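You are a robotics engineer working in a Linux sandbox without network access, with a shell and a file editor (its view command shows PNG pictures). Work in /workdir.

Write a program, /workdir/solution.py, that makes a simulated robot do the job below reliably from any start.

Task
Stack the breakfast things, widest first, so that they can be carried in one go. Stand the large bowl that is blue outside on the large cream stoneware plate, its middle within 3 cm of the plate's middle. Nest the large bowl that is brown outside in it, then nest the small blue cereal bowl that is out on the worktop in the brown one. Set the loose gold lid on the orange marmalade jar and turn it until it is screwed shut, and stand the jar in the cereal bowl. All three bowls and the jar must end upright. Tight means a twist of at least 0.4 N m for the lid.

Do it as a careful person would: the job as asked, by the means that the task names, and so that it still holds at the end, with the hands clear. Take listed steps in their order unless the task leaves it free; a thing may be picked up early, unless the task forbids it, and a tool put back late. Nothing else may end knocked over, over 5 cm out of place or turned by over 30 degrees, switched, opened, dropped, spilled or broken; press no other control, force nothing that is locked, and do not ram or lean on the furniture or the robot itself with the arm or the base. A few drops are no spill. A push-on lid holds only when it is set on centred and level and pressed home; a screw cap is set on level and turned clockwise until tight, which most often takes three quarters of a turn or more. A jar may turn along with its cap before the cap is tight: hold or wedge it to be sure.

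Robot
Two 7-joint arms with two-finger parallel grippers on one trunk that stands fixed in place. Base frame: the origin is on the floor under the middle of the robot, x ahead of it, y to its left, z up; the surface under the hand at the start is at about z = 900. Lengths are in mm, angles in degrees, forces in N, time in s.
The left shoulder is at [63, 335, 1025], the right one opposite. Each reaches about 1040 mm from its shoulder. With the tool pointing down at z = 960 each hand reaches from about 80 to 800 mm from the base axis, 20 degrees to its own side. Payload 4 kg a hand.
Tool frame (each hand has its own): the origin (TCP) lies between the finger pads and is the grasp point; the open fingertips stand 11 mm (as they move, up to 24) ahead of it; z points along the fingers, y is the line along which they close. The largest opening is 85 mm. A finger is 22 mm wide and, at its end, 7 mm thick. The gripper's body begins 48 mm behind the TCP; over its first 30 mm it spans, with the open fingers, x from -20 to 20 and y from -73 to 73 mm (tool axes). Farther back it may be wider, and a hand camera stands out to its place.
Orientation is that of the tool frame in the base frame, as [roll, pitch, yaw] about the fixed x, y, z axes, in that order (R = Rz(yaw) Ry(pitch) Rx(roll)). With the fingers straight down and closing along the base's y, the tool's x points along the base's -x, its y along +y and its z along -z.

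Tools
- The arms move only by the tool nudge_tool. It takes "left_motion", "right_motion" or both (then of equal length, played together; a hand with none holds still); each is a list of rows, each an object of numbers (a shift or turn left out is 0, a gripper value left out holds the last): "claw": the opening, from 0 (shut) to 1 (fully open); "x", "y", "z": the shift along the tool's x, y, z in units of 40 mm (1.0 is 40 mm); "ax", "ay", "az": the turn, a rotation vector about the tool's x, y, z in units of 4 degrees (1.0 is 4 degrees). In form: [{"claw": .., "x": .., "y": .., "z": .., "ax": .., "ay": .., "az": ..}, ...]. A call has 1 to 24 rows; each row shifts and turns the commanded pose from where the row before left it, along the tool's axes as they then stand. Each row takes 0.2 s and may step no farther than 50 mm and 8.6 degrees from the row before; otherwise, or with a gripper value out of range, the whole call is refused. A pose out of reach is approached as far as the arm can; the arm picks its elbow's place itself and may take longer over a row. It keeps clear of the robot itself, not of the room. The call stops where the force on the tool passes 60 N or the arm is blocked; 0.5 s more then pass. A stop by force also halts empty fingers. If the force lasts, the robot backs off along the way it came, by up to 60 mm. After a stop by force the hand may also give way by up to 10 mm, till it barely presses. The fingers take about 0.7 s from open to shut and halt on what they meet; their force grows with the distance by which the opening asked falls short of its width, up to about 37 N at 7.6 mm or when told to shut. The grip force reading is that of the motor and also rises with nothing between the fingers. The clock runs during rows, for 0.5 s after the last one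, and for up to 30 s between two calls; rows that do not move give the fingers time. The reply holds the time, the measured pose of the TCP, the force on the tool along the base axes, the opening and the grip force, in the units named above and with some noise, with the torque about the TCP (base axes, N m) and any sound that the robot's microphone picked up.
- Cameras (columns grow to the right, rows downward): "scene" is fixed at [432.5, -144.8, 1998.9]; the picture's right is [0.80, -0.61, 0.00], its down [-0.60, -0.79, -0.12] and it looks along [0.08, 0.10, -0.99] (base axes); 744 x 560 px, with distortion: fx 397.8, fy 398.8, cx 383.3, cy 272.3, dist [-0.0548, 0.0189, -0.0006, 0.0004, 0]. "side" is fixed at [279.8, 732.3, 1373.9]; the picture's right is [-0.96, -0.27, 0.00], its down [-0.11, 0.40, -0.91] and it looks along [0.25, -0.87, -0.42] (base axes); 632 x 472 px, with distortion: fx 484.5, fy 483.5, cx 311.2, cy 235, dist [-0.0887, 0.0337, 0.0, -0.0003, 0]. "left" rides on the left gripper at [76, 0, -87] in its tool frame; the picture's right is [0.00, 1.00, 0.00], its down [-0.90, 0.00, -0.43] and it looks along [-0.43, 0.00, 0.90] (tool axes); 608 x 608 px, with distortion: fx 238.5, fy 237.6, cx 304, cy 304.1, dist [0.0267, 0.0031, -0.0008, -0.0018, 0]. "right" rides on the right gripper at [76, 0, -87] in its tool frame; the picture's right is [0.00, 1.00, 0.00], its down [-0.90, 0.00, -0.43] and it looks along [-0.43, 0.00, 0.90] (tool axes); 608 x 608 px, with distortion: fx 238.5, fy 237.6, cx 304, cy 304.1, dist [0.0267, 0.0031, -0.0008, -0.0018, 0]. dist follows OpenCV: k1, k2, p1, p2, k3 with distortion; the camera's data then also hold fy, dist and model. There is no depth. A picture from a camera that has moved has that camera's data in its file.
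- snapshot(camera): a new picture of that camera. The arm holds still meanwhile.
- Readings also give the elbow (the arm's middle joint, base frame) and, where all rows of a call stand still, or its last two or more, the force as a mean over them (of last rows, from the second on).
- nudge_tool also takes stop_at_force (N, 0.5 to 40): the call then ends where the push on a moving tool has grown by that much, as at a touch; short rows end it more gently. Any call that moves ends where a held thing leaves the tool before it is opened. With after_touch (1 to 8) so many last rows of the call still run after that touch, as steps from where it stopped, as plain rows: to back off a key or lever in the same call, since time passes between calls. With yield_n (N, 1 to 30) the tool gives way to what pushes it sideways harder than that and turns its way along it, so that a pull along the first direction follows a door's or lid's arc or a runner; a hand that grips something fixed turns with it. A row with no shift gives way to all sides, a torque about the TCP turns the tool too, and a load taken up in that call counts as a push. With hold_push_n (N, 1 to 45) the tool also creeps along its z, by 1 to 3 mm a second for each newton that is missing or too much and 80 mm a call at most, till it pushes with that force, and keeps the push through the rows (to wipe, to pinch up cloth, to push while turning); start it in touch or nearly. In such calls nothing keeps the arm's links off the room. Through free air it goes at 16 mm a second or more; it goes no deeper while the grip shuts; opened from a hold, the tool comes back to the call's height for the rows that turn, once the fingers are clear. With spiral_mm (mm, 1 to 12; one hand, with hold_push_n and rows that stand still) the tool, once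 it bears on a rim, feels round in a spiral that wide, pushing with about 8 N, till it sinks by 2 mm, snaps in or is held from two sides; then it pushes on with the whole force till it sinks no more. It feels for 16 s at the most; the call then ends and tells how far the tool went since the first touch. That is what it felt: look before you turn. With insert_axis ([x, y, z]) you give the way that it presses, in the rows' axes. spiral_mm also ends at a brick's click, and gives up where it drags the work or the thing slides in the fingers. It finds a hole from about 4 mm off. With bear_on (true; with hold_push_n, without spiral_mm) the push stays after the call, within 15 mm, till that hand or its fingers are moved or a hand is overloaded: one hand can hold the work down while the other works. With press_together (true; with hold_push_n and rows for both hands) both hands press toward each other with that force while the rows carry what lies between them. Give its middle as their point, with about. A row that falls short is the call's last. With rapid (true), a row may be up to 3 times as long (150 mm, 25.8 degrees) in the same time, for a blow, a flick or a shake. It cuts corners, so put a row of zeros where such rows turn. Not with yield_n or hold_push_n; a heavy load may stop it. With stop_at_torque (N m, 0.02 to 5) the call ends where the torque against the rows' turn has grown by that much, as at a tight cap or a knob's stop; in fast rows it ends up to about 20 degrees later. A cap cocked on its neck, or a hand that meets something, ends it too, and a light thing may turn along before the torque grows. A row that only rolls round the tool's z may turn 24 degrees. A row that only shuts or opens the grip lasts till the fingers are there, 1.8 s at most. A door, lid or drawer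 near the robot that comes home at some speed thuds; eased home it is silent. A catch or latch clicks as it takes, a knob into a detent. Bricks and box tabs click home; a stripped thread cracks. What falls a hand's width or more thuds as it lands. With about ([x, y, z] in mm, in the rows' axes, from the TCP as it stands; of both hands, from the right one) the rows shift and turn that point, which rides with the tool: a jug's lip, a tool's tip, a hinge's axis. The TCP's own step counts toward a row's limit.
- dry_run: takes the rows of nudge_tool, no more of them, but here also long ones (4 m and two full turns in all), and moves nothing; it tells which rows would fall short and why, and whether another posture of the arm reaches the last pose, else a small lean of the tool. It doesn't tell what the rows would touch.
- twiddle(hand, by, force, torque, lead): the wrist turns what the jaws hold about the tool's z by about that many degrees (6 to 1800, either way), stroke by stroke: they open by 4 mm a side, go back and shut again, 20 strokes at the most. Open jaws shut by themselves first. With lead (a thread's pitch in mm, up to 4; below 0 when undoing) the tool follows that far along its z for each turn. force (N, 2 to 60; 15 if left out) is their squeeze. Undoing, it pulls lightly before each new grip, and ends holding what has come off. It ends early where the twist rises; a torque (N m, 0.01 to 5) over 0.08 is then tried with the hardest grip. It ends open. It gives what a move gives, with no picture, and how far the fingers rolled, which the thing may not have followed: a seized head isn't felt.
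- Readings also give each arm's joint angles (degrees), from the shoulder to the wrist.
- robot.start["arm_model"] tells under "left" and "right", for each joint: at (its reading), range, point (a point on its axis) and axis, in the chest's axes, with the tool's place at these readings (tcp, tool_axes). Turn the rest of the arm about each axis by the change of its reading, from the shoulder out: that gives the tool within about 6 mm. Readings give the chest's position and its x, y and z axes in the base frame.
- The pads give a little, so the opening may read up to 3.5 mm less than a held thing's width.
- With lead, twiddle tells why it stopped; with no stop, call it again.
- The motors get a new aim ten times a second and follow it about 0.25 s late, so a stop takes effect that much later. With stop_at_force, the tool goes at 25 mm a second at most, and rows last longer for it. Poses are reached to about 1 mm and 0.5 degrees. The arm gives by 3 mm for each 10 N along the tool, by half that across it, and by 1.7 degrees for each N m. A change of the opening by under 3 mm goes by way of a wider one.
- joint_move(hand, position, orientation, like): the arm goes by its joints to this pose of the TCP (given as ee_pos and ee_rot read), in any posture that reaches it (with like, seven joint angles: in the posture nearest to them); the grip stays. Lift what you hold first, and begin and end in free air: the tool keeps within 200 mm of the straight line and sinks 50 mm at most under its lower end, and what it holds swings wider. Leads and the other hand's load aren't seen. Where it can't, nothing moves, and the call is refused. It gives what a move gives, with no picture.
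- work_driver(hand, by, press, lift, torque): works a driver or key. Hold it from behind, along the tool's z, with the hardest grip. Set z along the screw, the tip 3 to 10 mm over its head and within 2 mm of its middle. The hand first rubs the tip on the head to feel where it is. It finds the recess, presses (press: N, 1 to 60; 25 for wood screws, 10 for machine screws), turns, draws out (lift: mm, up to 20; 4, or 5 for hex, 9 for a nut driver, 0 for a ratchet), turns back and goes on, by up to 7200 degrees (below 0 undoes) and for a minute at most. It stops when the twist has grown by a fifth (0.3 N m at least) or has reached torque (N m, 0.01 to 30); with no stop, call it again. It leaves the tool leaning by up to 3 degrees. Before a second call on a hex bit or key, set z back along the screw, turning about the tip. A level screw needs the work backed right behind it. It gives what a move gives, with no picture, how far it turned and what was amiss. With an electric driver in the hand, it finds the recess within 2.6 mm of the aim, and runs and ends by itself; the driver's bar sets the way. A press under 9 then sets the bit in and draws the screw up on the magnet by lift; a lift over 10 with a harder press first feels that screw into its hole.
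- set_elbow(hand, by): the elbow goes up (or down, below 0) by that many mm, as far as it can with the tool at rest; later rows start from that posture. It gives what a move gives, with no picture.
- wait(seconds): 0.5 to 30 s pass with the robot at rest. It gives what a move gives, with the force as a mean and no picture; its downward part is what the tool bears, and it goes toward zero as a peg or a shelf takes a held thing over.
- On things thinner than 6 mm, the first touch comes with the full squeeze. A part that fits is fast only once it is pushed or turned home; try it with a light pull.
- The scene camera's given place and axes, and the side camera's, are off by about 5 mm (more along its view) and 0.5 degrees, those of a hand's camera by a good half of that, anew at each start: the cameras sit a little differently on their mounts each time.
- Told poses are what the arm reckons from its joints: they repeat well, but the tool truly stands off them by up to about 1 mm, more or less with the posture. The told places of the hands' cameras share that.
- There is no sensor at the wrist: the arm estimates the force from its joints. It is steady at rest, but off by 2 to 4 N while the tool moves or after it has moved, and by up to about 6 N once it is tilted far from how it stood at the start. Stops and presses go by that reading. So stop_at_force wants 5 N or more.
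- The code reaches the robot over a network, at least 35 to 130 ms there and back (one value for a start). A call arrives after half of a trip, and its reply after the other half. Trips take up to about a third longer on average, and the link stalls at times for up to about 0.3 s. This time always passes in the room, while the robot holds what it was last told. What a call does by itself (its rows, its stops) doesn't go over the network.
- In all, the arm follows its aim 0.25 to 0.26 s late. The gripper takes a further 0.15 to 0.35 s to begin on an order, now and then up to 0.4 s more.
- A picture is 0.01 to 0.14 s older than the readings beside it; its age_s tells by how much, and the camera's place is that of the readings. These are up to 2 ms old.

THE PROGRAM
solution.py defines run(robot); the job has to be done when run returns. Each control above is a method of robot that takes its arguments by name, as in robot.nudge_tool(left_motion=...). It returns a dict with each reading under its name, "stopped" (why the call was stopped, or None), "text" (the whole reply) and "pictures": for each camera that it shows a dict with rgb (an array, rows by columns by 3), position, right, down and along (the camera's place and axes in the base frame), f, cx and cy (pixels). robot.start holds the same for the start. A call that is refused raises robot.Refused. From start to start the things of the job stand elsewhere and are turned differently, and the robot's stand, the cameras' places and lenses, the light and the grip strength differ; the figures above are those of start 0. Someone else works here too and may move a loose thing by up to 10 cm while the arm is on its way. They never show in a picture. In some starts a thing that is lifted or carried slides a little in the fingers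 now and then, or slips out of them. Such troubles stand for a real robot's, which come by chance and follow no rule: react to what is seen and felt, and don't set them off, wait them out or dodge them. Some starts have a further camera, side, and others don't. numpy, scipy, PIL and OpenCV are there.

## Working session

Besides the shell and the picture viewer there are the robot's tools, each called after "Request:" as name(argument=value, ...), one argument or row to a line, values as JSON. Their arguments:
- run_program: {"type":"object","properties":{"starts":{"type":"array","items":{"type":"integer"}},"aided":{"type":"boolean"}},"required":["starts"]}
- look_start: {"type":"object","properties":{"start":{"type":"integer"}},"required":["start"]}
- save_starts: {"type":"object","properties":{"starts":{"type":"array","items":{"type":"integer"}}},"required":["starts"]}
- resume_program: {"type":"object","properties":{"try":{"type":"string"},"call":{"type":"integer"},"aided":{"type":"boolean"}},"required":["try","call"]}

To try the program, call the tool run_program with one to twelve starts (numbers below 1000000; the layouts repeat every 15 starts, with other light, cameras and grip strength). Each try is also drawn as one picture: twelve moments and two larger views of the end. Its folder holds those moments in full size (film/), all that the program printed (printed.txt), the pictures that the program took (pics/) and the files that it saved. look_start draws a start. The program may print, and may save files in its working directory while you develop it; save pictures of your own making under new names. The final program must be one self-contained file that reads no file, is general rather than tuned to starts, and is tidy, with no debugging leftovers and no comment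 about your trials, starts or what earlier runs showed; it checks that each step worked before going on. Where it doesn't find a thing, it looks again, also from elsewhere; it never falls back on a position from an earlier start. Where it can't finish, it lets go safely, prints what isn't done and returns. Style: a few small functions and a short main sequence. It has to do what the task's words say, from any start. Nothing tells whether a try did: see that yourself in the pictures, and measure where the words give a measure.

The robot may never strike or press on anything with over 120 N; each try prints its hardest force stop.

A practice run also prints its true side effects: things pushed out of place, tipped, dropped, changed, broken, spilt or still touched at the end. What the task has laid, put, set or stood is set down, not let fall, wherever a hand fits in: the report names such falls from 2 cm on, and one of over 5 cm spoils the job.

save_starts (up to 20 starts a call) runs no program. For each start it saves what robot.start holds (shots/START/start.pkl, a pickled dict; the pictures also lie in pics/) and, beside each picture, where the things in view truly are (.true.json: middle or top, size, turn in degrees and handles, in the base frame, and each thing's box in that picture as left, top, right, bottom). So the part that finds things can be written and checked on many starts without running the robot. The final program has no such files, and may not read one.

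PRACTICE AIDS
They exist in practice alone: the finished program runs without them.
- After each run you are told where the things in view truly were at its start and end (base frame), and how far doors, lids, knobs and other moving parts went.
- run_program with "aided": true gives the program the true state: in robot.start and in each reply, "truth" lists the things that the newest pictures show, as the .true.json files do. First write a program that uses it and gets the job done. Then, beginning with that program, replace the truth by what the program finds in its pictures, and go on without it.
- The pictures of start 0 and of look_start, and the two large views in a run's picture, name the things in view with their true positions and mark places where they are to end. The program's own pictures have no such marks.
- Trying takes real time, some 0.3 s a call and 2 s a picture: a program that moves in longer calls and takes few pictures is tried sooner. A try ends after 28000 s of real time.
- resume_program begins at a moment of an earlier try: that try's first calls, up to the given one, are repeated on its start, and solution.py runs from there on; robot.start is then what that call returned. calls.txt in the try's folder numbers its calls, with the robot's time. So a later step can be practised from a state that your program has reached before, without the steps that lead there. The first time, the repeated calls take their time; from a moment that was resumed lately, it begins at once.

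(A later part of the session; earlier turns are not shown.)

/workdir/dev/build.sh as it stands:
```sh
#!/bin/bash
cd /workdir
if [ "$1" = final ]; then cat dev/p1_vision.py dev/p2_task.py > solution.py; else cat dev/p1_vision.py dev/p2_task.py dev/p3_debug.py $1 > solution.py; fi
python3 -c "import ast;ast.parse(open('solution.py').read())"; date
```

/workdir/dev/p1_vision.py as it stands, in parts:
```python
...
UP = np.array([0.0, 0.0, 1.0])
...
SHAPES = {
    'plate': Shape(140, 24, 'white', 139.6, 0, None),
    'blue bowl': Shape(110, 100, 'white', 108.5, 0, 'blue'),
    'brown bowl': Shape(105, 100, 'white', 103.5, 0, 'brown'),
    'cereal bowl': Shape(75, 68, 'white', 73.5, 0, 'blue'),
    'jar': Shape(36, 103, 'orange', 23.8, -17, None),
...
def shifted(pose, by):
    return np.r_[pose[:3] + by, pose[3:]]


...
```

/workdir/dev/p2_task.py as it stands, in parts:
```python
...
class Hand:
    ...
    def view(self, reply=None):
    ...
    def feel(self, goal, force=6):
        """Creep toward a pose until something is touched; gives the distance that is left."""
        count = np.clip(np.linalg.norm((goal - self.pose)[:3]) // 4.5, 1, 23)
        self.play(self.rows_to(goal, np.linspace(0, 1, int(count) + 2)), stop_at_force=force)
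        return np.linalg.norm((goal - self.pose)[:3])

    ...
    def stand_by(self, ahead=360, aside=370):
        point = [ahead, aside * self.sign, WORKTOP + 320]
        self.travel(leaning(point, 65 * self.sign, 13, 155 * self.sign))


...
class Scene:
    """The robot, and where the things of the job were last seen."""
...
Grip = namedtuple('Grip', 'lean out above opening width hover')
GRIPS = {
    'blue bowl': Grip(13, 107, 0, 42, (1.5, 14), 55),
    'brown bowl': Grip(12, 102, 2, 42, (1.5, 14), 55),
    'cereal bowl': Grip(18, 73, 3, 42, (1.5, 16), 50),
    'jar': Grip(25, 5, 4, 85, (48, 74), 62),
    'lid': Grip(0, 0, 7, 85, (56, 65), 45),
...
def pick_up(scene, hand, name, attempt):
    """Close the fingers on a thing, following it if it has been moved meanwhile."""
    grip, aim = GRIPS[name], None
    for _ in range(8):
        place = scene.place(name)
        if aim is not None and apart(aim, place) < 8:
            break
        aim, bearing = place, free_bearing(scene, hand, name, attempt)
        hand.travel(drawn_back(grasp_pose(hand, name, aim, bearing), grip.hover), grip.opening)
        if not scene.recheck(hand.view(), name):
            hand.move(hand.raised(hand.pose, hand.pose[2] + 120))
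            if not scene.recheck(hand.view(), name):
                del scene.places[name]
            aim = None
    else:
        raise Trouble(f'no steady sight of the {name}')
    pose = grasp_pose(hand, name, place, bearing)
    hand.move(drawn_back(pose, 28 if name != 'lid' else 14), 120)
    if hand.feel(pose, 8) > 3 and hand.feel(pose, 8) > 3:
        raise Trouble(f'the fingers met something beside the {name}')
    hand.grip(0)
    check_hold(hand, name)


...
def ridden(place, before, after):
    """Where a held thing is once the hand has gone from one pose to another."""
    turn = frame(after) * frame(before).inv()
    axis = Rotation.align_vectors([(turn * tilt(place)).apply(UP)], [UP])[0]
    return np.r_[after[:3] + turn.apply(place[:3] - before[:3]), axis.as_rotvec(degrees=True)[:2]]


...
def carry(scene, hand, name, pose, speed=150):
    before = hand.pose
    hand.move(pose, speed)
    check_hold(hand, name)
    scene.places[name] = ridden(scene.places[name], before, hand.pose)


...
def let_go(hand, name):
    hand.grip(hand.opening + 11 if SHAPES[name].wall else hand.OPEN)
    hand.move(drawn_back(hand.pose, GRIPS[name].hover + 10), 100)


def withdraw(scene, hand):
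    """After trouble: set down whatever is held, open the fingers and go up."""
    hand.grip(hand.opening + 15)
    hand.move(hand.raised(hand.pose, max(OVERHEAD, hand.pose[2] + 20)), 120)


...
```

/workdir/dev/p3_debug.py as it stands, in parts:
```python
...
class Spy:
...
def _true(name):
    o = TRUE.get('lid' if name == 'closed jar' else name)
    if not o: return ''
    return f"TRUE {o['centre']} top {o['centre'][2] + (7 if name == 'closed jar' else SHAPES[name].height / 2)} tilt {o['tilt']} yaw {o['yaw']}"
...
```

View /workdir/tmp/a.png

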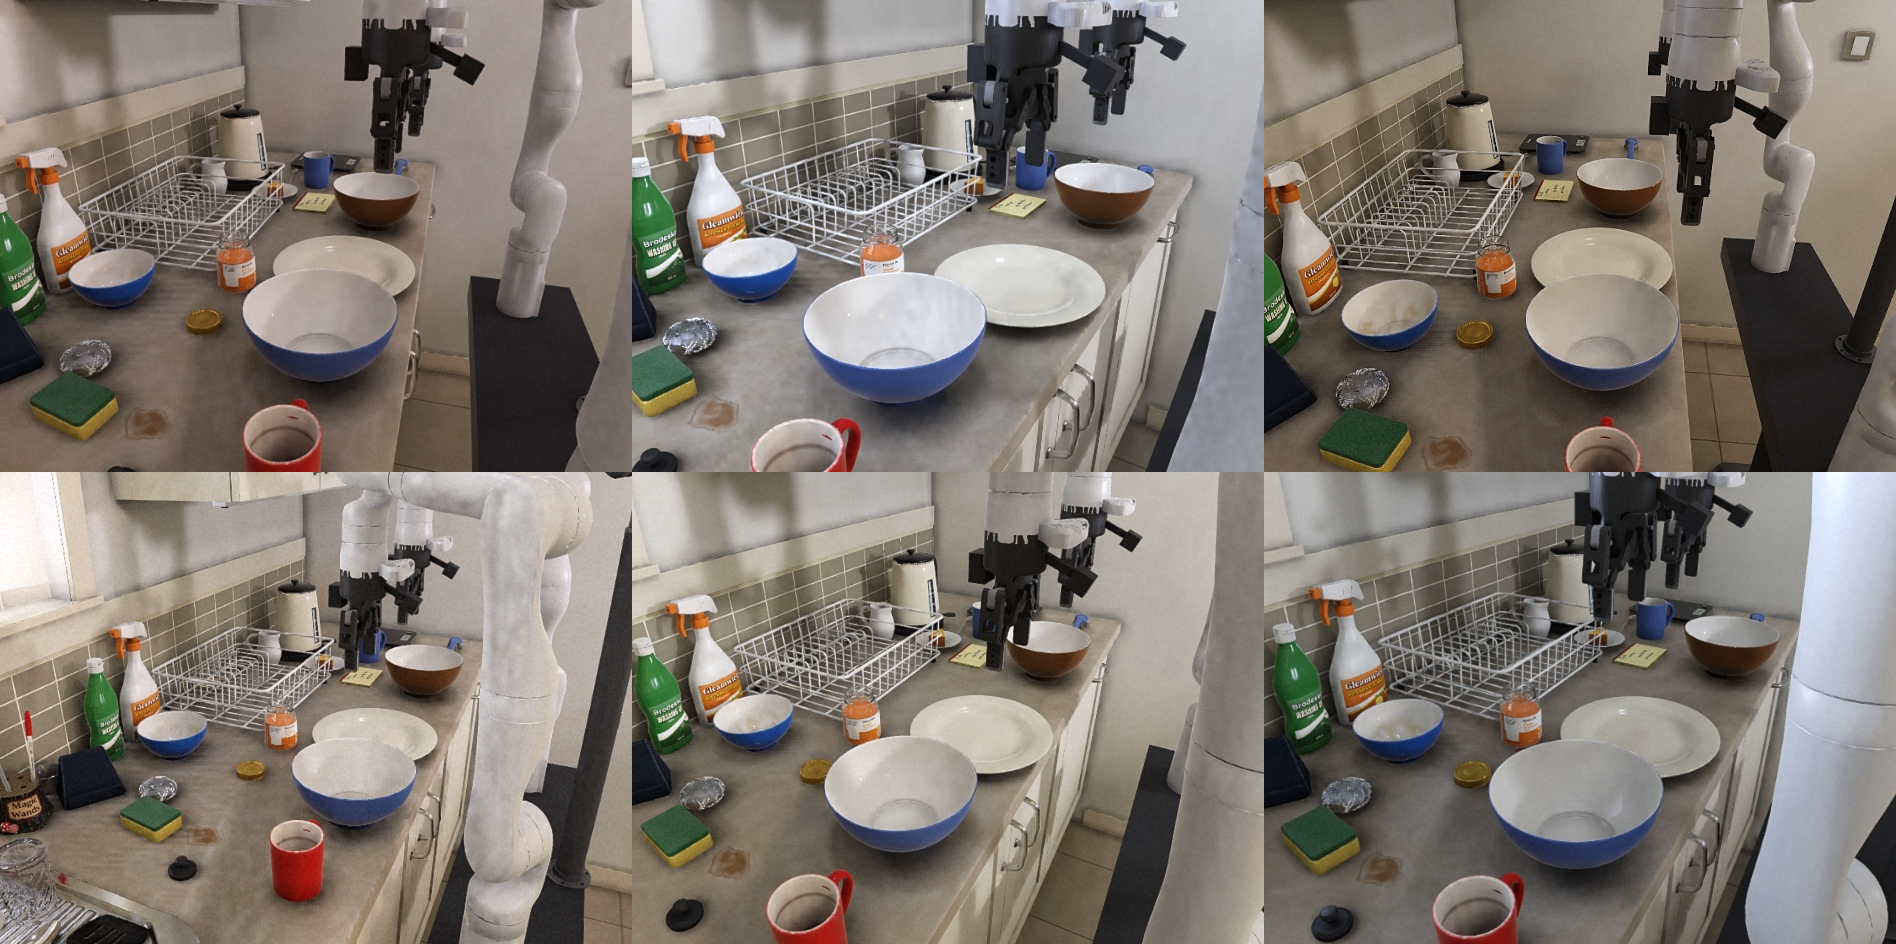

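```bash
cd /workdir && cat > dev/e5.py <<'E'

def run(robot):
    robot = Spy(robot)
    scene = Scene(robot)
    for name, hand in zip(('blue bowl', 'brown bowl'), scene.hands):
        R = SHAPES[name].radius
        for k, (d, lean, dr) in enumerate(((7, 14, 1.5), (13, 17, 3), (22, 22, 5.5), (32, 27, 9.5), (13, 17, 3))):
            GRIPS[name] = Grip(lean, R - 3 - dr, -d, 42, (0, 30), 55 + d)
            try:
                print('TRIAL', name, d, lean)
                pick_up(scene, hand, name, 0 if k < 4 else 1)
                p0 = hand.pose
                carry(scene, hand, name, shifted(hand.pose, 70 * UP), 80)
                hand.view(); print('  H', scene.places[name], hand.opening, _true(name))
                carry(scene, hand, name, shifted(hand.pose, [0, -150 * hand.sign, 0]))
                carry(scene, hand, name, shifted(hand.pose, [0, 150 * hand.sign, 0]))
                hand.view(); print('  H', scene.places[name], hand.opening, _true(name))
                carry(scene, hand, name, shifted(p0, 25 * UP), 80)
                b = hand.pose
                hand.feel(shifted(p0, -2 * UP), 10)
                scene.places[name] = ridden(scene.places[name], b, hand.pose)
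                let_go(hand, name)
                scene.places[name][2:] = [1000, 0, 0]
            except Trouble as t:
                print('TROUBLE', t); withdraw(scene, hand)
        hand.stand_by()
E
sed -i "s/hand.move(drawn_back(pose, 28 if name != 'lid' else 14), 120)/hand.move(drawn_back(pose, 28 - min(grip.above, 0) if name != 'lid' else 14), 120)/" dev/p2_task.py; dev/build.sh dev/e5.py
```

```text
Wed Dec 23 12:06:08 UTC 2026
```

Request:
run_program(
  starts=[1,2,3,4,5,6],
  aided=true,
)

```text
start 1: the program ran to its end; ended at 258 s after 154 calls; force stops 0; side effects: none; picture: runs/009_start1/film.png
truly, at the start (base frame, mm): serving bowl middle [457.0, 231.0, 950.0], turned -91.0 degrees; large stoneware plate middle [427.0, -60.0, 912.0], turned 85.0 degrees; serving bowl middle [411.0, -441.0, 950.0], turned 9.0 degrees; serving bowl top [457.0, 231.0, 908.0], turned -91.0 degrees; cereal bowl middle [793.0, 174.0, 934.0], turned -88.0 degrees; serving bowl brown top [411.0, -441.0, 908.0], turned 9.0 degrees; orange marmalade jar middle [630.0, 40.0, 951.0], turned -90.0 degrees; dirty bowl top [793.0, 174.0, 908.0], turned -88.0 degrees; mug middle [400.0, 432.0, 947.0], turned -90.0 degrees; lid middle [630.0, 180.0, 907.0], turned -90.0 degrees
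truly, at the end (base frame, mm): serving bowl middle [481.0, 225.0, 950.0], turned -88.0 degrees; large stoneware plate middle [425.0, -108.0, 912.0], turned 82.0 degrees; serving bowl middle [432.0, -432.0, 950.0], turned 13.0 degrees; serving bowl top [481.0, 225.0, 908.0], turned -88.0 degrees; cereal bowl middle [793.0, 174.0, 934.0], turned -88.0 degrees; serving bowl brown top [432.0, -432.0, 908.0], turned 13.0 degrees; orange marmalade jar middle [630.0, 40.0, 951.0], turned -90.0 degrees; dirty bowl top [793.0, 174.0, 908.0], turned -88.0 degrees; mug middle [400.0, 432.0, 947.0], turned -90.0 degrees; notepad middle [597.0, -420.0, 904.0], turned -90.0 degrees; sink plug middle [580.0, 495.0, 914.0], turned -90.0 degrees; mug middle [625.0, -590.0, 947.0], turned -120.0 degrees
j [-19, -1, 35, 131, -36, 50, 12]  
#136 231.4 r move<let_go [ 298.7 -482.8 1053.1] F [ 1.4 -0.1 -0.8] Tz -0.23 o 26.0 0.1 j [-22, -11, 34, 120, -22, 66, -1]  
TRIAL brown bowl 13 17
#137 232.5 r move<travel [ 299.  -483.2 1084.4] F [ 1.5 -0.6 -0.5] Tz -0.26 o 26.0 0.0 j [-22, -13, 32, 115, -21, 71, -5]  
#138 234.3 r move<travel [ 304.1 -426.5 1085.2] F [ 0.5 -1.4  0.3] Tz -0.19 o 42.0 0.1 j [-35, -18, -1, 116, -10, 68, -54]  
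#139 235.3 r move<travel [ 304.3 -426.3 1051.9] F [ 0.8 -1.8  0.6] Tz -0.02 o 42.0 0.0 j [-34, -17, -1, 121, -11, 62, -52]  
#140 snap right
    S brown bowl 1 [ 428.2 -423.6 1000. ] 0.51
    M brown bowl [ 428.2 -423.6 1000.     0.     0. ] -> [ 426.5 -425.1 1001.4   -0.1   -0.4] TRUE [425.0, -426.0, 950.0] top 1000.0 tilt 0 yaw 15.0
#141 236.5 r move<pick_up [ 315.3 -424.8 1026.9] F [ 0.6 -1.4  0. ] Tz 0.14 o 42.0 0.1 j [-34, -15, -2, 125, -12, 55, -53]  
#142 239.0 r feel<pick_up [ 328.5 -425.5  988.2] F [ 0.5 -0.9  0.2] Tz 0.06 o 42.0 0.0 j [-33, -10, -4, 130, -13, 46, -53]  
#143 241.2 r grip<pick_up [ 327.4 -425.9  987. ] F [-0.2 -0.1  0.1] Tz -0.15 o 11.5 29.8 j [-33, -9, -4, 129, -12, 46, -54]  
#144 243.9 r move<carry [ 325.7 -425.8 1058.2] F [ 0.6 -1.4 -6.6] Tz -0.17 o 11.5 29.8 j [-33, -14, -3, 119, -11, 61, -56]  
#145 snap right
  H [ 424.5 -425.  1074.2   -0.    -1.3] 11.5 TRUE [429.0, -431.0, 1024.0] top 1074.0 tilt 2 yaw 12.0
#146 246.3 r move<carry [ 325.9 -275.3 1057.5] F [-0.4 -2.  -6.8] Tz -0.13 o 11.5 30.4 j [-31, -21, -30, 120, -12, 61, -84]  
#147 248.5 r move<carry [ 325.7 -426.3 1057.6] F [-0.1  0.1 -6.6] Tz -0.15 o 11.5 29.9 j [-32, -15, -2, 119, -10, 61, -56]  
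#148 snap right
  H [ 424.5 -425.8 1073.9   -0.1   -1.5] 11.5 TRUE [429.0, -432.0, 1024.0] top 1074.0 tilt 2 yaw 12.0
#149 250.2 r move<carry [ 327.  -424.8 1012.6] F [ 0.6 -0.8 -5.2] Tz -0.02 o 11.5 29.2 j [-32, -12, -3, 125, -10, 52, -56]  
#150 252.2 r feel<run [ 328.4 -426.6  986. ] F [ 0.4 -1.1 -4.1] Tz -0.08 o 11.1 29.7 j [-32, -9, -3, 129, -11, 46, -55]  
#151 253.4 r grip<let_go [ 328.4 -426.6  986. ] F [ 1.  -0.8  0.4] Tz -0.1 o 22.1 0.0 j [-32, -9, -3, 129, -11, 46, -54]  
#152 255.3 r move<let_go [ 306.5 -426.8 1060.3] F [ 0.6  0.5 -1.4] Tz -0.23 o 22.1 0.1 j [-34, -17, -2, 120, -10, 63, -54]  
#153 256.3 r move<travel [ 306.1 -426.8 1085.3] F [ 0.6 -1.2 -1.2] Tz -0.19 o 22.1 0.1 j [-34, -18, -2, 116, -10, 68, -55]  
#154 258.1 r move<travel [ 360.7 -370.1 1220. ] F [-0.3 -0.1  0.1] Tz -0.28 o 22.1 0.1 j [-26, -8, -7, 83, -10, 95, -48]

start 2: the program ran to its end; ended at 276 s after 164 calls; force stops 0; side effects: plate was pushed out of place; picture: runs/009_start2/film.png
truly, at the start (base frame, mm): serving bowl middle [470.0, 270.0, 950.0], turned -90.0 degrees; large stoneware plate middle [490.0, 0.0, 912.0], turned -90.0 degrees; serving bowl middle [470.0, -280.0, 950.0], turned -90.0 degrees; serving bowl top [470.0, 270.0, 908.0], turned -90.0 degrees; cereal bowl middle [808.0, 250.0, 934.0], turned 93.0 degrees; serving bowl brown top [470.0, -280.0, 908.0], turned -90.0 degrees; orange marmalade jar middle [680.0, 90.0, 951.0], turned -90.0 degrees; dirty bowl top [808.0, 250.0, 908.0], turned 93.0 degrees; mug middle [450.0, 482.0, 947.0], turned -90.0 degrees; lid middle [680.0, 230.0, 907.0], turned -90.0 degrees
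truly, at the end (base frame, mm): serving bowl middle [490.0, 260.0, 950.0], turned -90.0 degrees; large stoneware plate middle [504.0, -63.0, 912.0], turned -86.0 degrees; serving bowl middle [479.0, -363.0, 950.0], turned -87.0 degrees; serving bowl top [490.0, 260.0, 908.0], turned -90.0 degrees; cereal bowl middle [808.0, 250.0, 934.0], turned 93.0 degrees; serving bowl brown top [479.0, -363.0, 908.0], turned -87.0 degrees; orange marmalade jar middle [680.0, 90.0, 951.0], turned -90.0 degrees; dirty bowl top [808.0, 250.0, 908.0], turned 93.0 degrees; mug middle [450.0, 482.0, 947.0], turned -90.0 degrees; notepad middle [647.0, -370.0, 904.0], turned -90.0 degrees; dish brush middle [450.0, -650.0, 920.0], turned -90.0 degrees; sink plug middle [630.0, 545.0, 914.0], turned -90.0 degrees
 0.4 -2.8  0. ] Tz 0.18 o 27.2 0.0 j [13, -2, 46, 132, -37, 40, -4]  
#146 247.8 r move<let_go [ 348.9 -416.1 1050.7] F [ 0.8 -1.1 -0.5] Tz 0.16 o 27.2 0.0 j [7, -16, 38, 122, -16, 55, -26]  
TRIAL brown bowl 13 17
#147 249.5 r move<travel [ 348.8 -415.8 1084.7] F [ 1.  0. -2.] Tz -0.06 o 27.2 0.1 j [6, -17, 35, 117, -14, 61, -30]  
#148 251.3 r move<travel [ 351.5 -358.5 1084.3] F [ 1.7 -1.3 -0.9] Tz 0.01 o 41.9 0.1 j [-10, -15, -1, 114, -3, 63, -80]  
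#149 252.3 r move<travel [ 352.5 -358.4 1052. ] F [-1.1 -3.4 -0.2] Tz 0.02 o 41.9 0.1 j [-10, -13, -1, 119, -4, 58, -80]  
#150 snap right
    S brown bowl 1 [ 477.7 -357.6 1000. ] 0.5
    M brown bowl [ 477.7 -357.6 1000.     0.     0. ] -> [ 475.1 -358.  1000.3    0.4   -0.7] TRUE [473.0, -359.0, 950.0] top 1000.0 tilt 0 yaw -85.0
#151 253.6 r move<pick_up [ 363.3 -358.9 1025.2] F [ 0.6 -1.6  0.1] Tz 0.04 o 41.9 0.0 j [-10, -11, -1, 123, -4, 51, -80]  
#152 256.2 r feel<pick_up [ 376.7 -357.3  986.3] F [-0.9 -1.5  0.8] Tz -0.01 o 41.9 0.1 j [-9, -6, -1, 127, -4, 42, -79]  
#153 258.9 r grip<pick_up [ 376.6 -357.7  986.4] F [ 0.2 -1.1 -0.9] Tz 0.14 o 12.2 36.6 j [-9, -6, -1, 126, -4, 43, -79]  
#154 260.9 r move<carry [ 374.8 -357.6 1058. ] F [ 1.4 -2.3 -6.8] Tz 0.1 o 12.2 37.0 j [-10, -10, -1, 116, -4, 58, -80]  
#155 snap right
  H [ 473.2 -357.9 1072.8    0.4   -1.2] 12.2 TRUE [478.0, -363.0, 1026.0] top 1076.0 tilt 1 yaw -87.0
#156 264.0 r move<carry [ 375.5 -208.  1056.6] F [ 2.3 -1.  -6.6] Tz -0.01 o 12.2 36.8 j [-4, -7, -27, 113, 4, 57, -115]  
#157 266.2 r move<carry [ 374.4 -358.2 1056.9] F [ 1.6  0.  -5.8] Tz -0.09 o 12.2 36.7 j [-10, -11, -2, 117, -4, 57, -80]  
#158 snap right
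  H [ 472.6 -358.8 1072.7    0.2   -1.8] 12.2 TRUE [477.0, -363.0, 1025.0] top 1075.0 tilt 2 yaw -87.0
#159 268.0 r move<carry [ 377.3 -356.9 1011.2] F [ 0.1 -1.8 -5.5] Tz 0.06 o 12.2 36.3 j [-10, -7, -2, 123, -4, 48, -79]  
#160 269.8 r feel<run [ 376.2 -358.1  985.1] F [ 1.2 -1.6 -5.8] Tz -0.07 o 12.2 37.0 j [-10, -5, -2, 126, -5, 43, -79]  
#161 271.8 r grip<let_go [ 376.2 -358.1  985.4] F [ 1.3 -1.9 -0.1] Tz 0.1 o 23.0 0.0 j [-10, -5, -2, 126, -5, 43, -79]  
#162 273.7 r move<let_go [ 353.3 -358.6 1059.9] F [ 2.  -2.8 -0.9] Tz 0.08 o 23.0 0.0 j [-11, -13, -1, 118, -4, 60, -79]  
#163 274.7 r move<travel [ 353.3 -358.8 1084.8] F [-0.1 -1.6 -1.3] Tz -0.01 o 23.0 0.1 j [-11, -14, -1, 114, -4, 64, -79]  
#164 276.4 r move<travel [ 360.3 -369.7 1220. ] F [ 1.9 -1.3 -0.1] Tz 0.06 o 23.0 0.1 j [-7, -8, 7, 83, -7, 94, -52]

start 3: the program ran to its end; ended at 258 s after 154 calls; force stops 0; side effects: none; picture: runs/009_start3/film.png
truly, at the start (base frame, mm): serving bowl middle [340.0, 183.0, 950.0], turned -95.0 degrees; large stoneware plate middle [390.0, -100.0, 912.0], turned -90.0 degrees; serving bowl middle [364.0, -439.0, 950.0], turned 95.0 degrees; serving bowl top [340.0, 183.0, 908.0], turned -95.0 degrees; cereal bowl middle [775.0, 120.0, 934.0], turned -90.0 degrees; serving bowl brown top [364.0, -439.0, 908.0], turned 95.0 degrees; orange marmalade jar middle [580.0, -10.0, 951.0], turned -90.0 degrees; dirty bowl top [775.0, 120.0, 908.0], turned -90.0 degrees; mug middle [350.0, 382.0, 947.0], turned -90.0 degrees; lid middle [580.0, 130.0, 907.0], turned -90.0 degrees
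truly, at the end (base frame, mm): serving bowl middle [353.0, 178.0, 950.0], turned -93.0 degrees; large stoneware plate middle [390.0, -100.0, 912.0], turned -90.0 degrees; serving bowl middle [390.0, -445.0, 950.0], turned 90.0 degrees; serving bowl top [353.0, 178.0, 908.0], turned -93.0 degrees; cereal bowl middle [775.0, 120.0, 934.0], turned -90.0 degrees; serving bowl brown top [390.0, -445.0, 908.0], turned 90.0 degrees; orange marmalade jar middle [580.0, -10.0, 951.0], turned -90.0 degrees; dirty bowl top [775.0, 120.0, 908.0], turned -90.0 degrees; mug middle [350.0, 382.0, 947.0], turned -90.0 degrees; sink plug middle [530.0, 445.0, 914.0], turned -90.0 degrees; notepad middle [547.0, -470.0, 904.0], turned -90.0 degrees; sponge middle [652.0, 363.0, 916.0]; mug middle [575.0, -640.0, 947.0], turned -120.0 degrees; block of cheese middle [672.0, -499.0, 924.0], turned -70.0 degrees; lid middle [580.0, 130.0, 907.0], turned -90.0 degrees
3] Tz -0.06 o 25.3 0.1 j [-20, -2, 41, 132, -32, 52, 16]  
#136 230.7 r move<let_go [ 260.2 -498.5 1052.5] F [ 0.2 -0.4 -0.8] Tz 0.02 o 25.3 0.1 j [-23, -12, 40, 120, -20, 70, 5]  
TRIAL brown bowl 13 17
#137 231.7 r move<travel [ 259.4 -497.9 1084.6] F [ 0.1 -0.2  1.2] Tz -0.03 o 25.3 0.0 j [-23, -14, 38, 115, -18, 75, 0]  
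#138 233.4 r move<travel [ 264.7 -442.  1084.9] F [ 1.3 -0.8  0.4] Tz 0.06 o 41.9 0.0 j [-40, -21, 3, 118, -11, 71, -45]  
#139 234.4 r move<travel [ 264.5 -441.4 1051.7] F [ 0.5 -0.8  1. ] Tz 0.02 o 41.9 0.0 j [-39, -20, 4, 124, -12, 65, -43]  
#140 snap right
    S brown bowl 1 [ 384.6 -438.7 1000. ] 0.52
    M brown bowl [ 384.6 -438.7 1000.     0.     0. ] -> [ 385.5 -439.8  999.3    0.1   -0.1] TRUE [384.0, -439.0, 950.0] top 1000.0 tilt 0 yaw 94.0
#141 235.7 r move<pick_up [ 274.8 -439.4 1025.9] F [1.4 0.3 0.7] Tz -0.05 o 41.9 0.1 j [-39, -18, 2, 127, -12, 59, -44]  
#142 238.3 r feel<pick_up [ 286.6 -441.1  986.3] F [-0.2 -1.4  0.7] Tz 0.12 o 41.9 0.1 j [-38, -14, 2, 133, -14, 49, -42]  
#143 240.4 r grip<pick_up [ 286.8 -441.5  986.2] F [ 0.  -0.1 -1.3] Tz -0.02 o 10.4 38.5 j [-38, -13, 0, 132, -12, 50, -45]  
#144 243.5 r move<carry [ 285.2 -440.8 1055.6] F [ 1.6 -1.6 -6.2] Tz -0.01 o 10.4 39.0 j [-38, -18, 1, 122, -11, 64, -47]  
#145 snap right
  H [ 383.7 -438.9 1070.6    0.    -1.2] 10.4 TRUE [387.0, -445.0, 1023.0] top 1073.0 tilt 2 yaw 90.0
#146 245.8 r move<carry [ 285.4 -291.5 1056.4] F [ 0.5 -0.6 -6.9] Tz 0.01 o 10.4 39.0 j [-37, -29, -25, 124, -17, 67, -72]  
#147 248.2 r move<carry [ 284.9 -441.5 1056.9] F [ 0.9 -1.  -5.7] Tz 0.01 o 10.4 38.9 j [-37, -18, 2, 122, -11, 64, -48]  
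#148 snap right
  H [ 383.3 -440.5 1072.2    0.    -1.4] 10.4 TRUE [388.0, -446.0, 1024.0] top 1074.0 tilt 2 yaw 90.0
#149 250.0 r move<carry [ 286.9 -441.9 1010.9] F [ 0.2 -0.8 -6.3] Tz 0.16 o 10.4 38.9 j [-36, -15, 2, 128, -12, 55, -46]  
#150 251.8 r feel<run [ 286.9 -441.   985.1] F [ 0.9  0.1 -3.9] Tz -0.01 o 10.4 38.4 j [-36, -13, 2, 132, -12, 49, -45]  
#151 253.0 r grip<let_go [ 287.6 -440.3  985.1] F [ 0.4 -0.2  0.1] Tz 0.13 o 21.6 0.1 j [-36, -13, 1, 132, -12, 49, -46]  
#152 255.0 r move<let_go [ 266.6 -440.2 1059.7] F [ 0.4 -0.3  0.1] Tz -0.1 o 22.1 0.1 j [-39, -20, 2, 122, -10, 67, -46]  
#153 256.1 r move<travel [ 266.6 -440.5 1084.8] F [ 0.8 -0.4 -0.3] Tz -0.05 o 21.6 0.2 j [-39, -21, 2, 117, -10, 72, -47]  
#154 258.1 r move<travel [ 360.4 -369.7 1220.2] F [0.3 0.4 0.9] Tz 0.06 o 21.6 0.1 j [-29, -8, -10, 83, -10, 95, -48]

start 4: the program ran to its end; ended at 267 s after 162 calls; force stops 0; side effects: none; picture: runs/009_start4/film.png
truly, at the start (base frame, mm): serving bowl middle [470.0, 220.0, 950.0], turned -90.0 degrees; large stoneware plate middle [468.0, -63.0, 912.0], turned 88.0 degrees; serving bowl middle [450.0, -415.0, 950.0], turned -176.0 degrees; serving bowl top [470.0, 220.0, 908.0], turned -90.0 degrees; cereal bowl middle [850.0, 154.0, 934.0], turned 162.0 degrees; serving bowl brown top [450.0, -415.0, 908.0], turned -176.0 degrees; orange marmalade jar middle [680.0, 40.0, 951.0], turned -90.0 degrees; dirty bowl top [850.0, 154.0, 908.0], turned 162.0 degrees; mug middle [450.0, 432.0, 947.0], turned -90.0 degrees; lid middle [680.0, 180.0, 907.0], turned -90.0 degrees
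truly, at the end (base frame, mm): serving bowl middle [558.0, 166.0, 950.0], turned -95.0 degrees; large stoneware plate middle [468.0, -63.0, 912.0], turned 88.0 degrees; serving bowl middle [477.0, -426.0, 950.0], turned 171.0 degrees; serving bowl top [558.0, 166.0, 908.0], turned -95.0 degrees; cereal bowl middle [850.0, 154.0, 934.0], turned 162.0 degrees; serving bowl brown top [477.0, -426.0, 908.0], turned 171.0 degrees; orange marmalade jar middle [680.0, 40.0, 951.0], turned -90.0 degrees; dirty bowl top [850.0, 154.0, 908.0], turned 162.0 degrees; mug middle [450.0, 432.0, 947.0], turned -90.0 degrees; notepad middle [647.0, -420.0, 904.0], turned -90.0 degrees; sink plug middle [630.0, 495.0, 914.0], turned -90.0 degrees
1.6  0.  -0.5] Tz -0.36 o 25.3 0.0 j [-14, 4, 32, 126, -38, 48, 7]  
#144 238.6 r move<let_go [ 347.4 -478.8 1052.8] F [ 1.7 -1.4  0.2] Tz -0.27 o 25.3 0.0 j [-16, -6, 33, 116, -25, 64, -6]  
TRIAL brown bowl 13 17
#145 239.6 r move<travel [ 347.6 -479.3 1084.3] F [ 2.4 -1.5 -0.2] Tz -0.21 o 25.3 0.2 j [-16, -7, 32, 111, -23, 68, -10]  
#146 241.4 r move<travel [ 351.  -422.2 1085.1] F [ 1.6 -2.5  1.2] Tz -0.1 o 42.0 0.1 j [-24, -12, 1, 112, -7, 64, -63]  
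#147 242.5 r move<travel [ 351.2 -422.8 1051.4] F [ 1.  -1.3  1. ] Tz 0.02 o 42.0 0.0 j [-24, -11, 2, 118, -8, 58, -61]  
#148 snap right
    S brown bowl 1 [ 472.8 -421.3 1000. ] 0.53
    M brown bowl [ 472.8 -421.3 1000.     0.     0. ] -> [ 472.5 -421.5 1000.2   -0.3   -0.1] TRUE [472.0, -420.0, 950.0] top 1000.0 tilt 0 yaw 175.0
#149 243.7 r move<pick_up [ 361.1 -420.6 1026.8] F [ 1.7 -1.1  0.6] Tz -0.13 o 42.0 0.1 j [-23, -8, 0, 120, -8, 53, -63]  
#150 246.3 r feel<pick_up [ 373.5 -422.4  986.3] F [ 1.4 -1.2  1. ] Tz -0.05 o 42.0 0.1 j [-22, -4, 0, 125, -9, 43, -61]  
#151 248.7 r grip<pick_up [ 374.  -422.3  985.7] F [ 0.9 -1.9 -1.9] Tz -0.03 o 10.4 37.6 j [-22, -3, -1, 124, -8, 44, -64]  
#152 250.7 r move<carry [ 372.6 -422.4 1057.7] F [ 3.4 -1.5 -6.3] Tz -0.14 o 10.4 37.4 j [-22, -8, 0, 114, -7, 59, -66]  
#153 snap right
  H [ 471.  -421.7 1072.7    0.    -0.4] 10.4 TRUE [475.0, -426.0, 1024.0] top 1074.0 tilt 2 yaw 171.0
#154 253.2 r move<carry [ 372.1 -272.6 1057. ] F [ 0.6 -1.9 -7.1] Tz -0.26 o 10.4 37.8 j [-16, -11, -24, 116, -2, 57, -98]  
#155 256.2 r move<carry [ 370.6 -421.9 1057.8] F [-0.5 -1.8 -6. ] Tz -0.04 o 10.4 38.3 j [-22, -9, 0, 115, -7, 58, -65]  
#156 snap right
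  H [ 468.7 -421.1 1074.5   -0.3   -1.4] 10.4 TRUE [474.0, -427.0, 1025.0] top 1075.0 tilt 2 yaw 171.0
#157 258.0 r move<carry [ 375.2 -422.6 1010.1] F [ 1.7 -0.6 -7.2] Tz -0.09 o 10.4 37.3 j [-22, -5, 0, 121, -7, 50, -65]  
#158 259.9 r feel<run [ 374.3 -422.5  984.9] F [ 2.8 -1.8 -5.2] Tz -0.08 o 10.4 38.3 j [-22, -4, 0, 125, -8, 43, -64]  
#159 261.1 r grip<let_go [ 373.9 -422.7  983.9] F [ 1.7 -0.7 -0.7] Tz -0.1 o 20.7 0.0 j [-22, -3, 0, 125, -8, 43, -64]  
#160 263.1 r move<let_go [ 352.3 -421.1 1058.9] F [ 2.1 -0.7 -0.3] Tz -0.24 o 20.7 0.1 j [-22, -11, 1, 116, -6, 60, -65]  
#161 264.8 r move<travel [ 352.2 -421.2 1084.3] F [0.7 0.1 0.3] Tz -0.16 o 20.7 0.0 j [-22, -12, 1, 112, -6, 65, -65]  
#162 266.6 r move<travel [ 360.3 -369.9 1219.8] F [ 2.1 -0.2  0.5] Tz -0.2 o 20.7 0.1 j [-16, -8, 0, 83, -8, 95, -50]

start 5: the program ran to its end; ended at 255 s after 162 calls; force stops 0; side effects: none; picture: runs/009_start5/film.png
truly, at the start (base frame, mm): serving bowl middle [359.0, 234.0, 950.0], turned 92.0 degrees; large stoneware plate middle [390.0, -50.0, 912.0], turned -90.0 degrees; serving bowl middle [339.0, -441.0, 950.0], turned -97.0 degrees; serving bowl top [359.0, 234.0, 908.0], turned 92.0 degrees; cereal bowl middle [730.0, 181.0, 934.0], turned 12.0 degrees; serving bowl brown top [339.0, -441.0, 908.0], turned -97.0 degrees; orange marmalade jar middle [580.0, 40.0, 951.0], turned -90.0 degrees; dirty bowl top [730.0, 181.0, 908.0], turned 12.0 degrees; lid middle [580.0, 180.0, 907.0], turned -90.0 degrees; mug middle [350.0, 432.0, 947.0], turned -90.0 degrees
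truly, at the end (base frame, mm): serving bowl middle [463.0, 201.0, 950.0], turned 87.0 degrees; large stoneware plate middle [390.0, -50.0, 912.0], turned -90.0 degrees; serving bowl middle [362.0, -448.0, 950.0], turned -103.0 degrees; serving bowl top [463.0, 201.0, 908.0], turned 87.0 degrees; cereal bowl middle [730.0, 181.0, 934.0], turned 12.0 degrees; serving bowl brown top [362.0, -448.0, 908.0], turned -103.0 degrees; orange marmalade jar middle [580.0, 40.0, 951.0], turned -90.0 degrees; dirty bowl top [730.0, 181.0, 908.0], turned 12.0 degrees; mug middle [350.0, 432.0, 947.0], turned -90.0 degrees; notepad middle [547.0, -420.0, 904.0], turned -90.0 degrees; sink plug middle [530.0, 495.0, 914.0], turned -90.0 degrees; mug middle [575.0, -590.0, 947.0], turned -120.0 degrees; sponge middle [652.0, 413.0, 916.0]; lid middle [580.0, 180.0, 907.0], turned -90.0 degrees; block of cheese middle [673.0, -449.0, 924.0], turned -70.0 degrees; saucer middle [672.0, -447.0, 910.0], turned -90.0 degrees
1.5] Tz 0.27 o 26.0 0.1 j [-17, -4, 49, 133, -29, 55, 20]  
#144 228.8 r move<let_go [ 231.7 -501.8 1052.1] F [ 2.7 -0.1 -1.6] Tz 0.02 o 26.0 0.1 j [-21, -14, 46, 120, -17, 72, 7]  
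TRIAL brown bowl 13 17
#145 229.7 r move<travel [ 231.7 -502.3 1085. ] F [ 2.2  0.3 -1.7] Tz 0.0 o 26.0 0.1 j [-21, -16, 44, 115, -16, 77, 3]  
#146 231.5 r move<travel [ 234.7 -443.3 1084.7] F [ 1.8 -0.1  0.3] Tz 0.0 o 41.9 0.1 j [-41, -25, 7, 120, -10, 74, -41]  
#147 232.4 r move<travel [ 234.3 -443.4 1052.2] F [2.4 0.8 0.7] Tz 0.02 o 41.9 0.1 j [-41, -24, 7, 125, -10, 67, -40]  
#148 snap right
    S brown bowl 1 [ 356.6 -444.5 1000. ] 0.54
    M brown bowl [ 356.6 -444.5 1000.     0.     0. ] -> [ 357.  -445.2  999.8    0.1   -0.3] TRUE [356.0, -445.0, 950.0] top 1000.0 tilt 0 yaw -102.0
#149 233.5 r move<pick_up [ 246.  -445.3 1025.2] F [ 0.9 -0.9 -1. ] Tz 0.21 o 41.9 0.0 j [-40, -21, 7, 129, -11, 61, -39]  
#150 236.1 r feel<pick_up [ 258.4 -445.7  985.4] F [0.3 0.2 2.1] Tz 0.15 o 41.9 0.0 j [-39, -17, 7, 135, -14, 51, -37]  
#151 238.2 r grip<pick_up [ 258.8 -445.4  985.1] F [ 0.4  0.2 -1. ] Tz -0.03 o 12.1 39.0 j [-39, -16, 6, 134, -13, 51, -38]  
#152 240.2 r move<carry [ 256.4 -445.3 1056.9] F [ 1.8  2.4 -8.9] Tz 0.03 o 12.1 39.3 j [-39, -21, 5, 123, -11, 67, -42]  
#153 snap right
  H [ 354.5 -445.  1072.1    0.1   -0.6] 12.1 TRUE [359.0, -448.0, 1024.0] top 1074.0 tilt 1 yaw -104.0
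#154 243.2 r move<carry [ 256.8 -295.3 1055.2] F [ 2.1 -0.8 -5. ] Tz 0.06 o 12.4 38.4 j [-40, -34, -21, 126, -19, 71, -65]  
#155 245.4 r move<carry [ 257.1 -445.4 1055.3] F [ 2.3  1.7 -6.5] Tz -0.04 o 12.4 39.1 j [-38, -21, 6, 124, -11, 66, -42]  
#156 snap right
  H [ 354.9 -445.4 1072.4    0.1   -1.7] 12.4 TRUE [360.0, -448.0, 1024.0] top 1074.0 tilt 2 yaw -104.0
#157 247.1 r move<carry [ 258.3 -445.3 1010.4] F [ 1.  0. -6.] Tz 0.23 o 12.4 38.4 j [-38, -18, 6, 130, -11, 57, -41]  
#158 249.3 r feel<run [ 259.2 -445.4  984.7] F [ 1.6  0.1 -5.4] Tz 0.08 o 12.1 38.8 j [-37, -16, 6, 134, -12, 51, -39] TOUCH 
#159 250.5 r grip<let_go [ 260.3 -445.2  984.6] F [ 1.6  0.3 -0.9] Tz 0.05 o 22.9 0.0 j [-37, -16, 6, 134, -12, 51, -39]  
#160 252.4 r move<let_go [ 238.4 -445.4 1060.4] F [ 2.9  0.6 -2.2] Tz 0.03 o 22.9 0.1 j [-38, -23, 8, 123, -9, 69, -41]  
#161 253.4 r move<travel [ 238.5 -446.  1084.8] F [ 1.9  0.6 -1.6] Tz 0.03 o 22.9 0.0 j [-38, -24, 7, 119, -9, 74, -42]  
#162 255.4 r move<travel [ 360.6 -370.4 1219. ] F [ 0.7 -1.  -1.3] Tz 0.12 o 22.9 0.0 j [-28, -7, -9, 83, -10, 95, -48]

start 6: the program ran to its end; ended at 257 s after 158 calls; force stops 0; side effects: none; picture: runs/009_start6/film.png
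truly, at the start (base frame, mm): serving bowl middle [420.0, 220.0, 950.0], turned -90.0 degrees; large stoneware plate middle [440.0, -50.0, 912.0], turned -90.0 degrees; serving bowl middle [387.0, -353.0, 950.0], turned 156.0 degrees; serving bowl top [420.0, 220.0, 908.0], turned -90.0 degrees; cereal bowl middle [801.0, 180.0, 934.0], turned -12.0 degrees; serving bowl brown top [387.0, -353.0, 908.0], turned 156.0 degrees; orange marmalade jar middle [630.0, 40.0, 951.0], turned -90.0 degrees; dirty bowl top [801.0, 180.0, 908.0], turned -12.0 degrees; mug middle [400.0, 432.0, 947.0], turned -90.0 degrees; lid middle [630.0, 180.0, 907.0], turned -90.0 degrees
truly, at the end (base frame, mm): serving bowl middle [503.0, 172.0, 950.0], turned -92.0 degrees; large stoneware plate middle [440.0, -50.0, 912.0], turned -90.0 degrees; serving bowl middle [406.0, -357.0, 950.0], turned 152.0 degrees; serving bowl top [503.0, 172.0, 908.0], turned -92.0 degrees; cereal bowl middle [801.0, 180.0, 934.0], turned -12.0 degrees; serving bowl brown top [406.0, -357.0, 908.0], turned 152.0 degrees; orange marmalade jar middle [630.0, 40.0, 951.0], turned -90.0 degrees; dirty bowl top [801.0, 180.0, 908.0], turned -12.0 degrees; mug middle [400.0, 432.0, 947.0], turned -90.0 degrees; notepad middle [597.0, -420.0, 904.0], turned -90.0 degrees; sink plug middle [580.0, 495.0, 914.0], turned -90.0 degrees; mug middle [625.0, -590.0, 947.0], turned -120.0 degrees
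9] Tz 0.27 o 25.2 0.0 j [-7, -12, 29, 139, -26, 42, -11]  
#140 229.9 r move<let_go [ 275.5 -410.1 1053.8] F [1.2 0.1 0.6] Tz 0.06 o 25.2 0.0 j [-13, -23, 26, 126, -15, 63, -21]  
TRIAL brown bowl 13 17
#141 231.0 r move<travel [ 276.1 -409.5 1086.1] F [1.7 0.  0.4] Tz 0.1 o 25.2 0.0 j [-14, -24, 24, 121, -14, 69, -24]  
#142 232.8 r move<travel [ 277.7 -353.3 1084.1] F [ 1.2 -0.1  2.4] Tz 0.07 o 42.0 0.1 j [-27, -26, -8, 120, -10, 70, -68]  
#143 233.7 r move<travel [ 278.6 -352.7 1052.5] F [0.7 0.4 1.7] Tz 0.09 o 42.0 0.0 j [-27, -25, -8, 125, -10, 64, -68]  
#144 snap right
    S brown bowl 1 [ 404.3 -349.9 1000. ] 0.48
    M brown bowl [ 404.3 -349.9 1000.     0.     0. ] -> [ 401.1 -351.6 1002.3    0.1   -0.1] TRUE [401.0, -352.0, 950.0] top 1000.0 tilt 0 yaw 154.0
#145 234.9 r move<pick_up [ 289.9 -351.4 1028.4] F [1.3 1.2 1.7] Tz 0.16 o 42.0 0.0 j [-27, -23, -10, 129, -11, 58, -68]  
#146 237.4 r feel<pick_up [ 301.9 -351.6  988.9] F [0.4 0.7 1.9] Tz 0.19 o 42.0 0.0 j [-27, -18, -12, 134, -12, 47, -68]  
#147 240.1 r grip<pick_up [ 301.7 -351.8  988.4] F [1.7 1.  0.4] Tz -0.14 o 10.8 44.6 j [-28, -17, -13, 133, -11, 48, -70]  
#148 242.5 r move<carry [ 300.2 -352.  1060.1] F [ 1.1  0.3 -5.9] Tz -0.14 o 10.8 44.8 j [-28, -22, -10, 122, -10, 64, -70]  
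#149 snap right
  H [ 399.4 -351.9 1075.5    0.3   -1. ] 10.8 TRUE [403.0, -358.0, 1025.0] top 1075.0 tilt 2 yaw 151.0
#150 245.5 r move<carry [ 299.8 -201.5 1058.1] F [ 0.3  1.1 -4.3] Tz 0.17 o 10.8 44.4 j [-30, -24, -42, 118, -14, 64, -98]  
#151 247.7 r move<carry [ 299.9 -351.9 1058.8] F [ 1.9  1.  -5.2] Tz -0.2 o 10.8 44.7 j [-26, -22, -10, 123, -9, 63, -71]  
#152 snap right
  H [ 399.1 -351.7 1074.4   -0.    -1.1] 10.8 TRUE [403.0, -358.0, 1024.0] top 1074.0 tilt 2 yaw 151.0
#153 249.4 r move<carry [ 301.3 -351.7 1013.1] F [-0.4  0.2 -4.5] Tz 0.06 o 10.8 45.1 j [-26, -19, -11, 130, -10, 54, -70]  
#154 251.2 r feel<run [ 302.  -351.9  987.3] F [ 0.1 -0.4 -1.9] Tz 0.24 o 10.8 44.4 j [-26, -17, -12, 134, -10, 48, -71]  
#155 252.7 r grip<let_go [ 302.5 -352.   986.8] F [1.2 1.  1.4] Tz 0.07 o 21.6 0.0 j [-26, -17, -12, 134, -10, 48, -71]  
#156 254.6 r move<let_go [ 280.6 -351.3 1062.1] F [ 2.2 -0.2  0.6] Tz -0.1 o 21.6 0.1 j [-26, -25, -9, 123, -9, 66, -70]  
#157 255.6 r move<travel [ 280.2 -351.1 1084.5] F [1.2 0.2 0.3] Tz -0.12 o 21.6 0.0 j [-26, -25, -8, 119, -9, 70, -70]  
#158 257.4 r move<travel [ 360.5 -370.  1219.4] F [ 0.9 -0.3  0.5] Tz 0.11 o 21.6 0.1 j [-19, -8, -2, 83, -9, 95, -49]
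```

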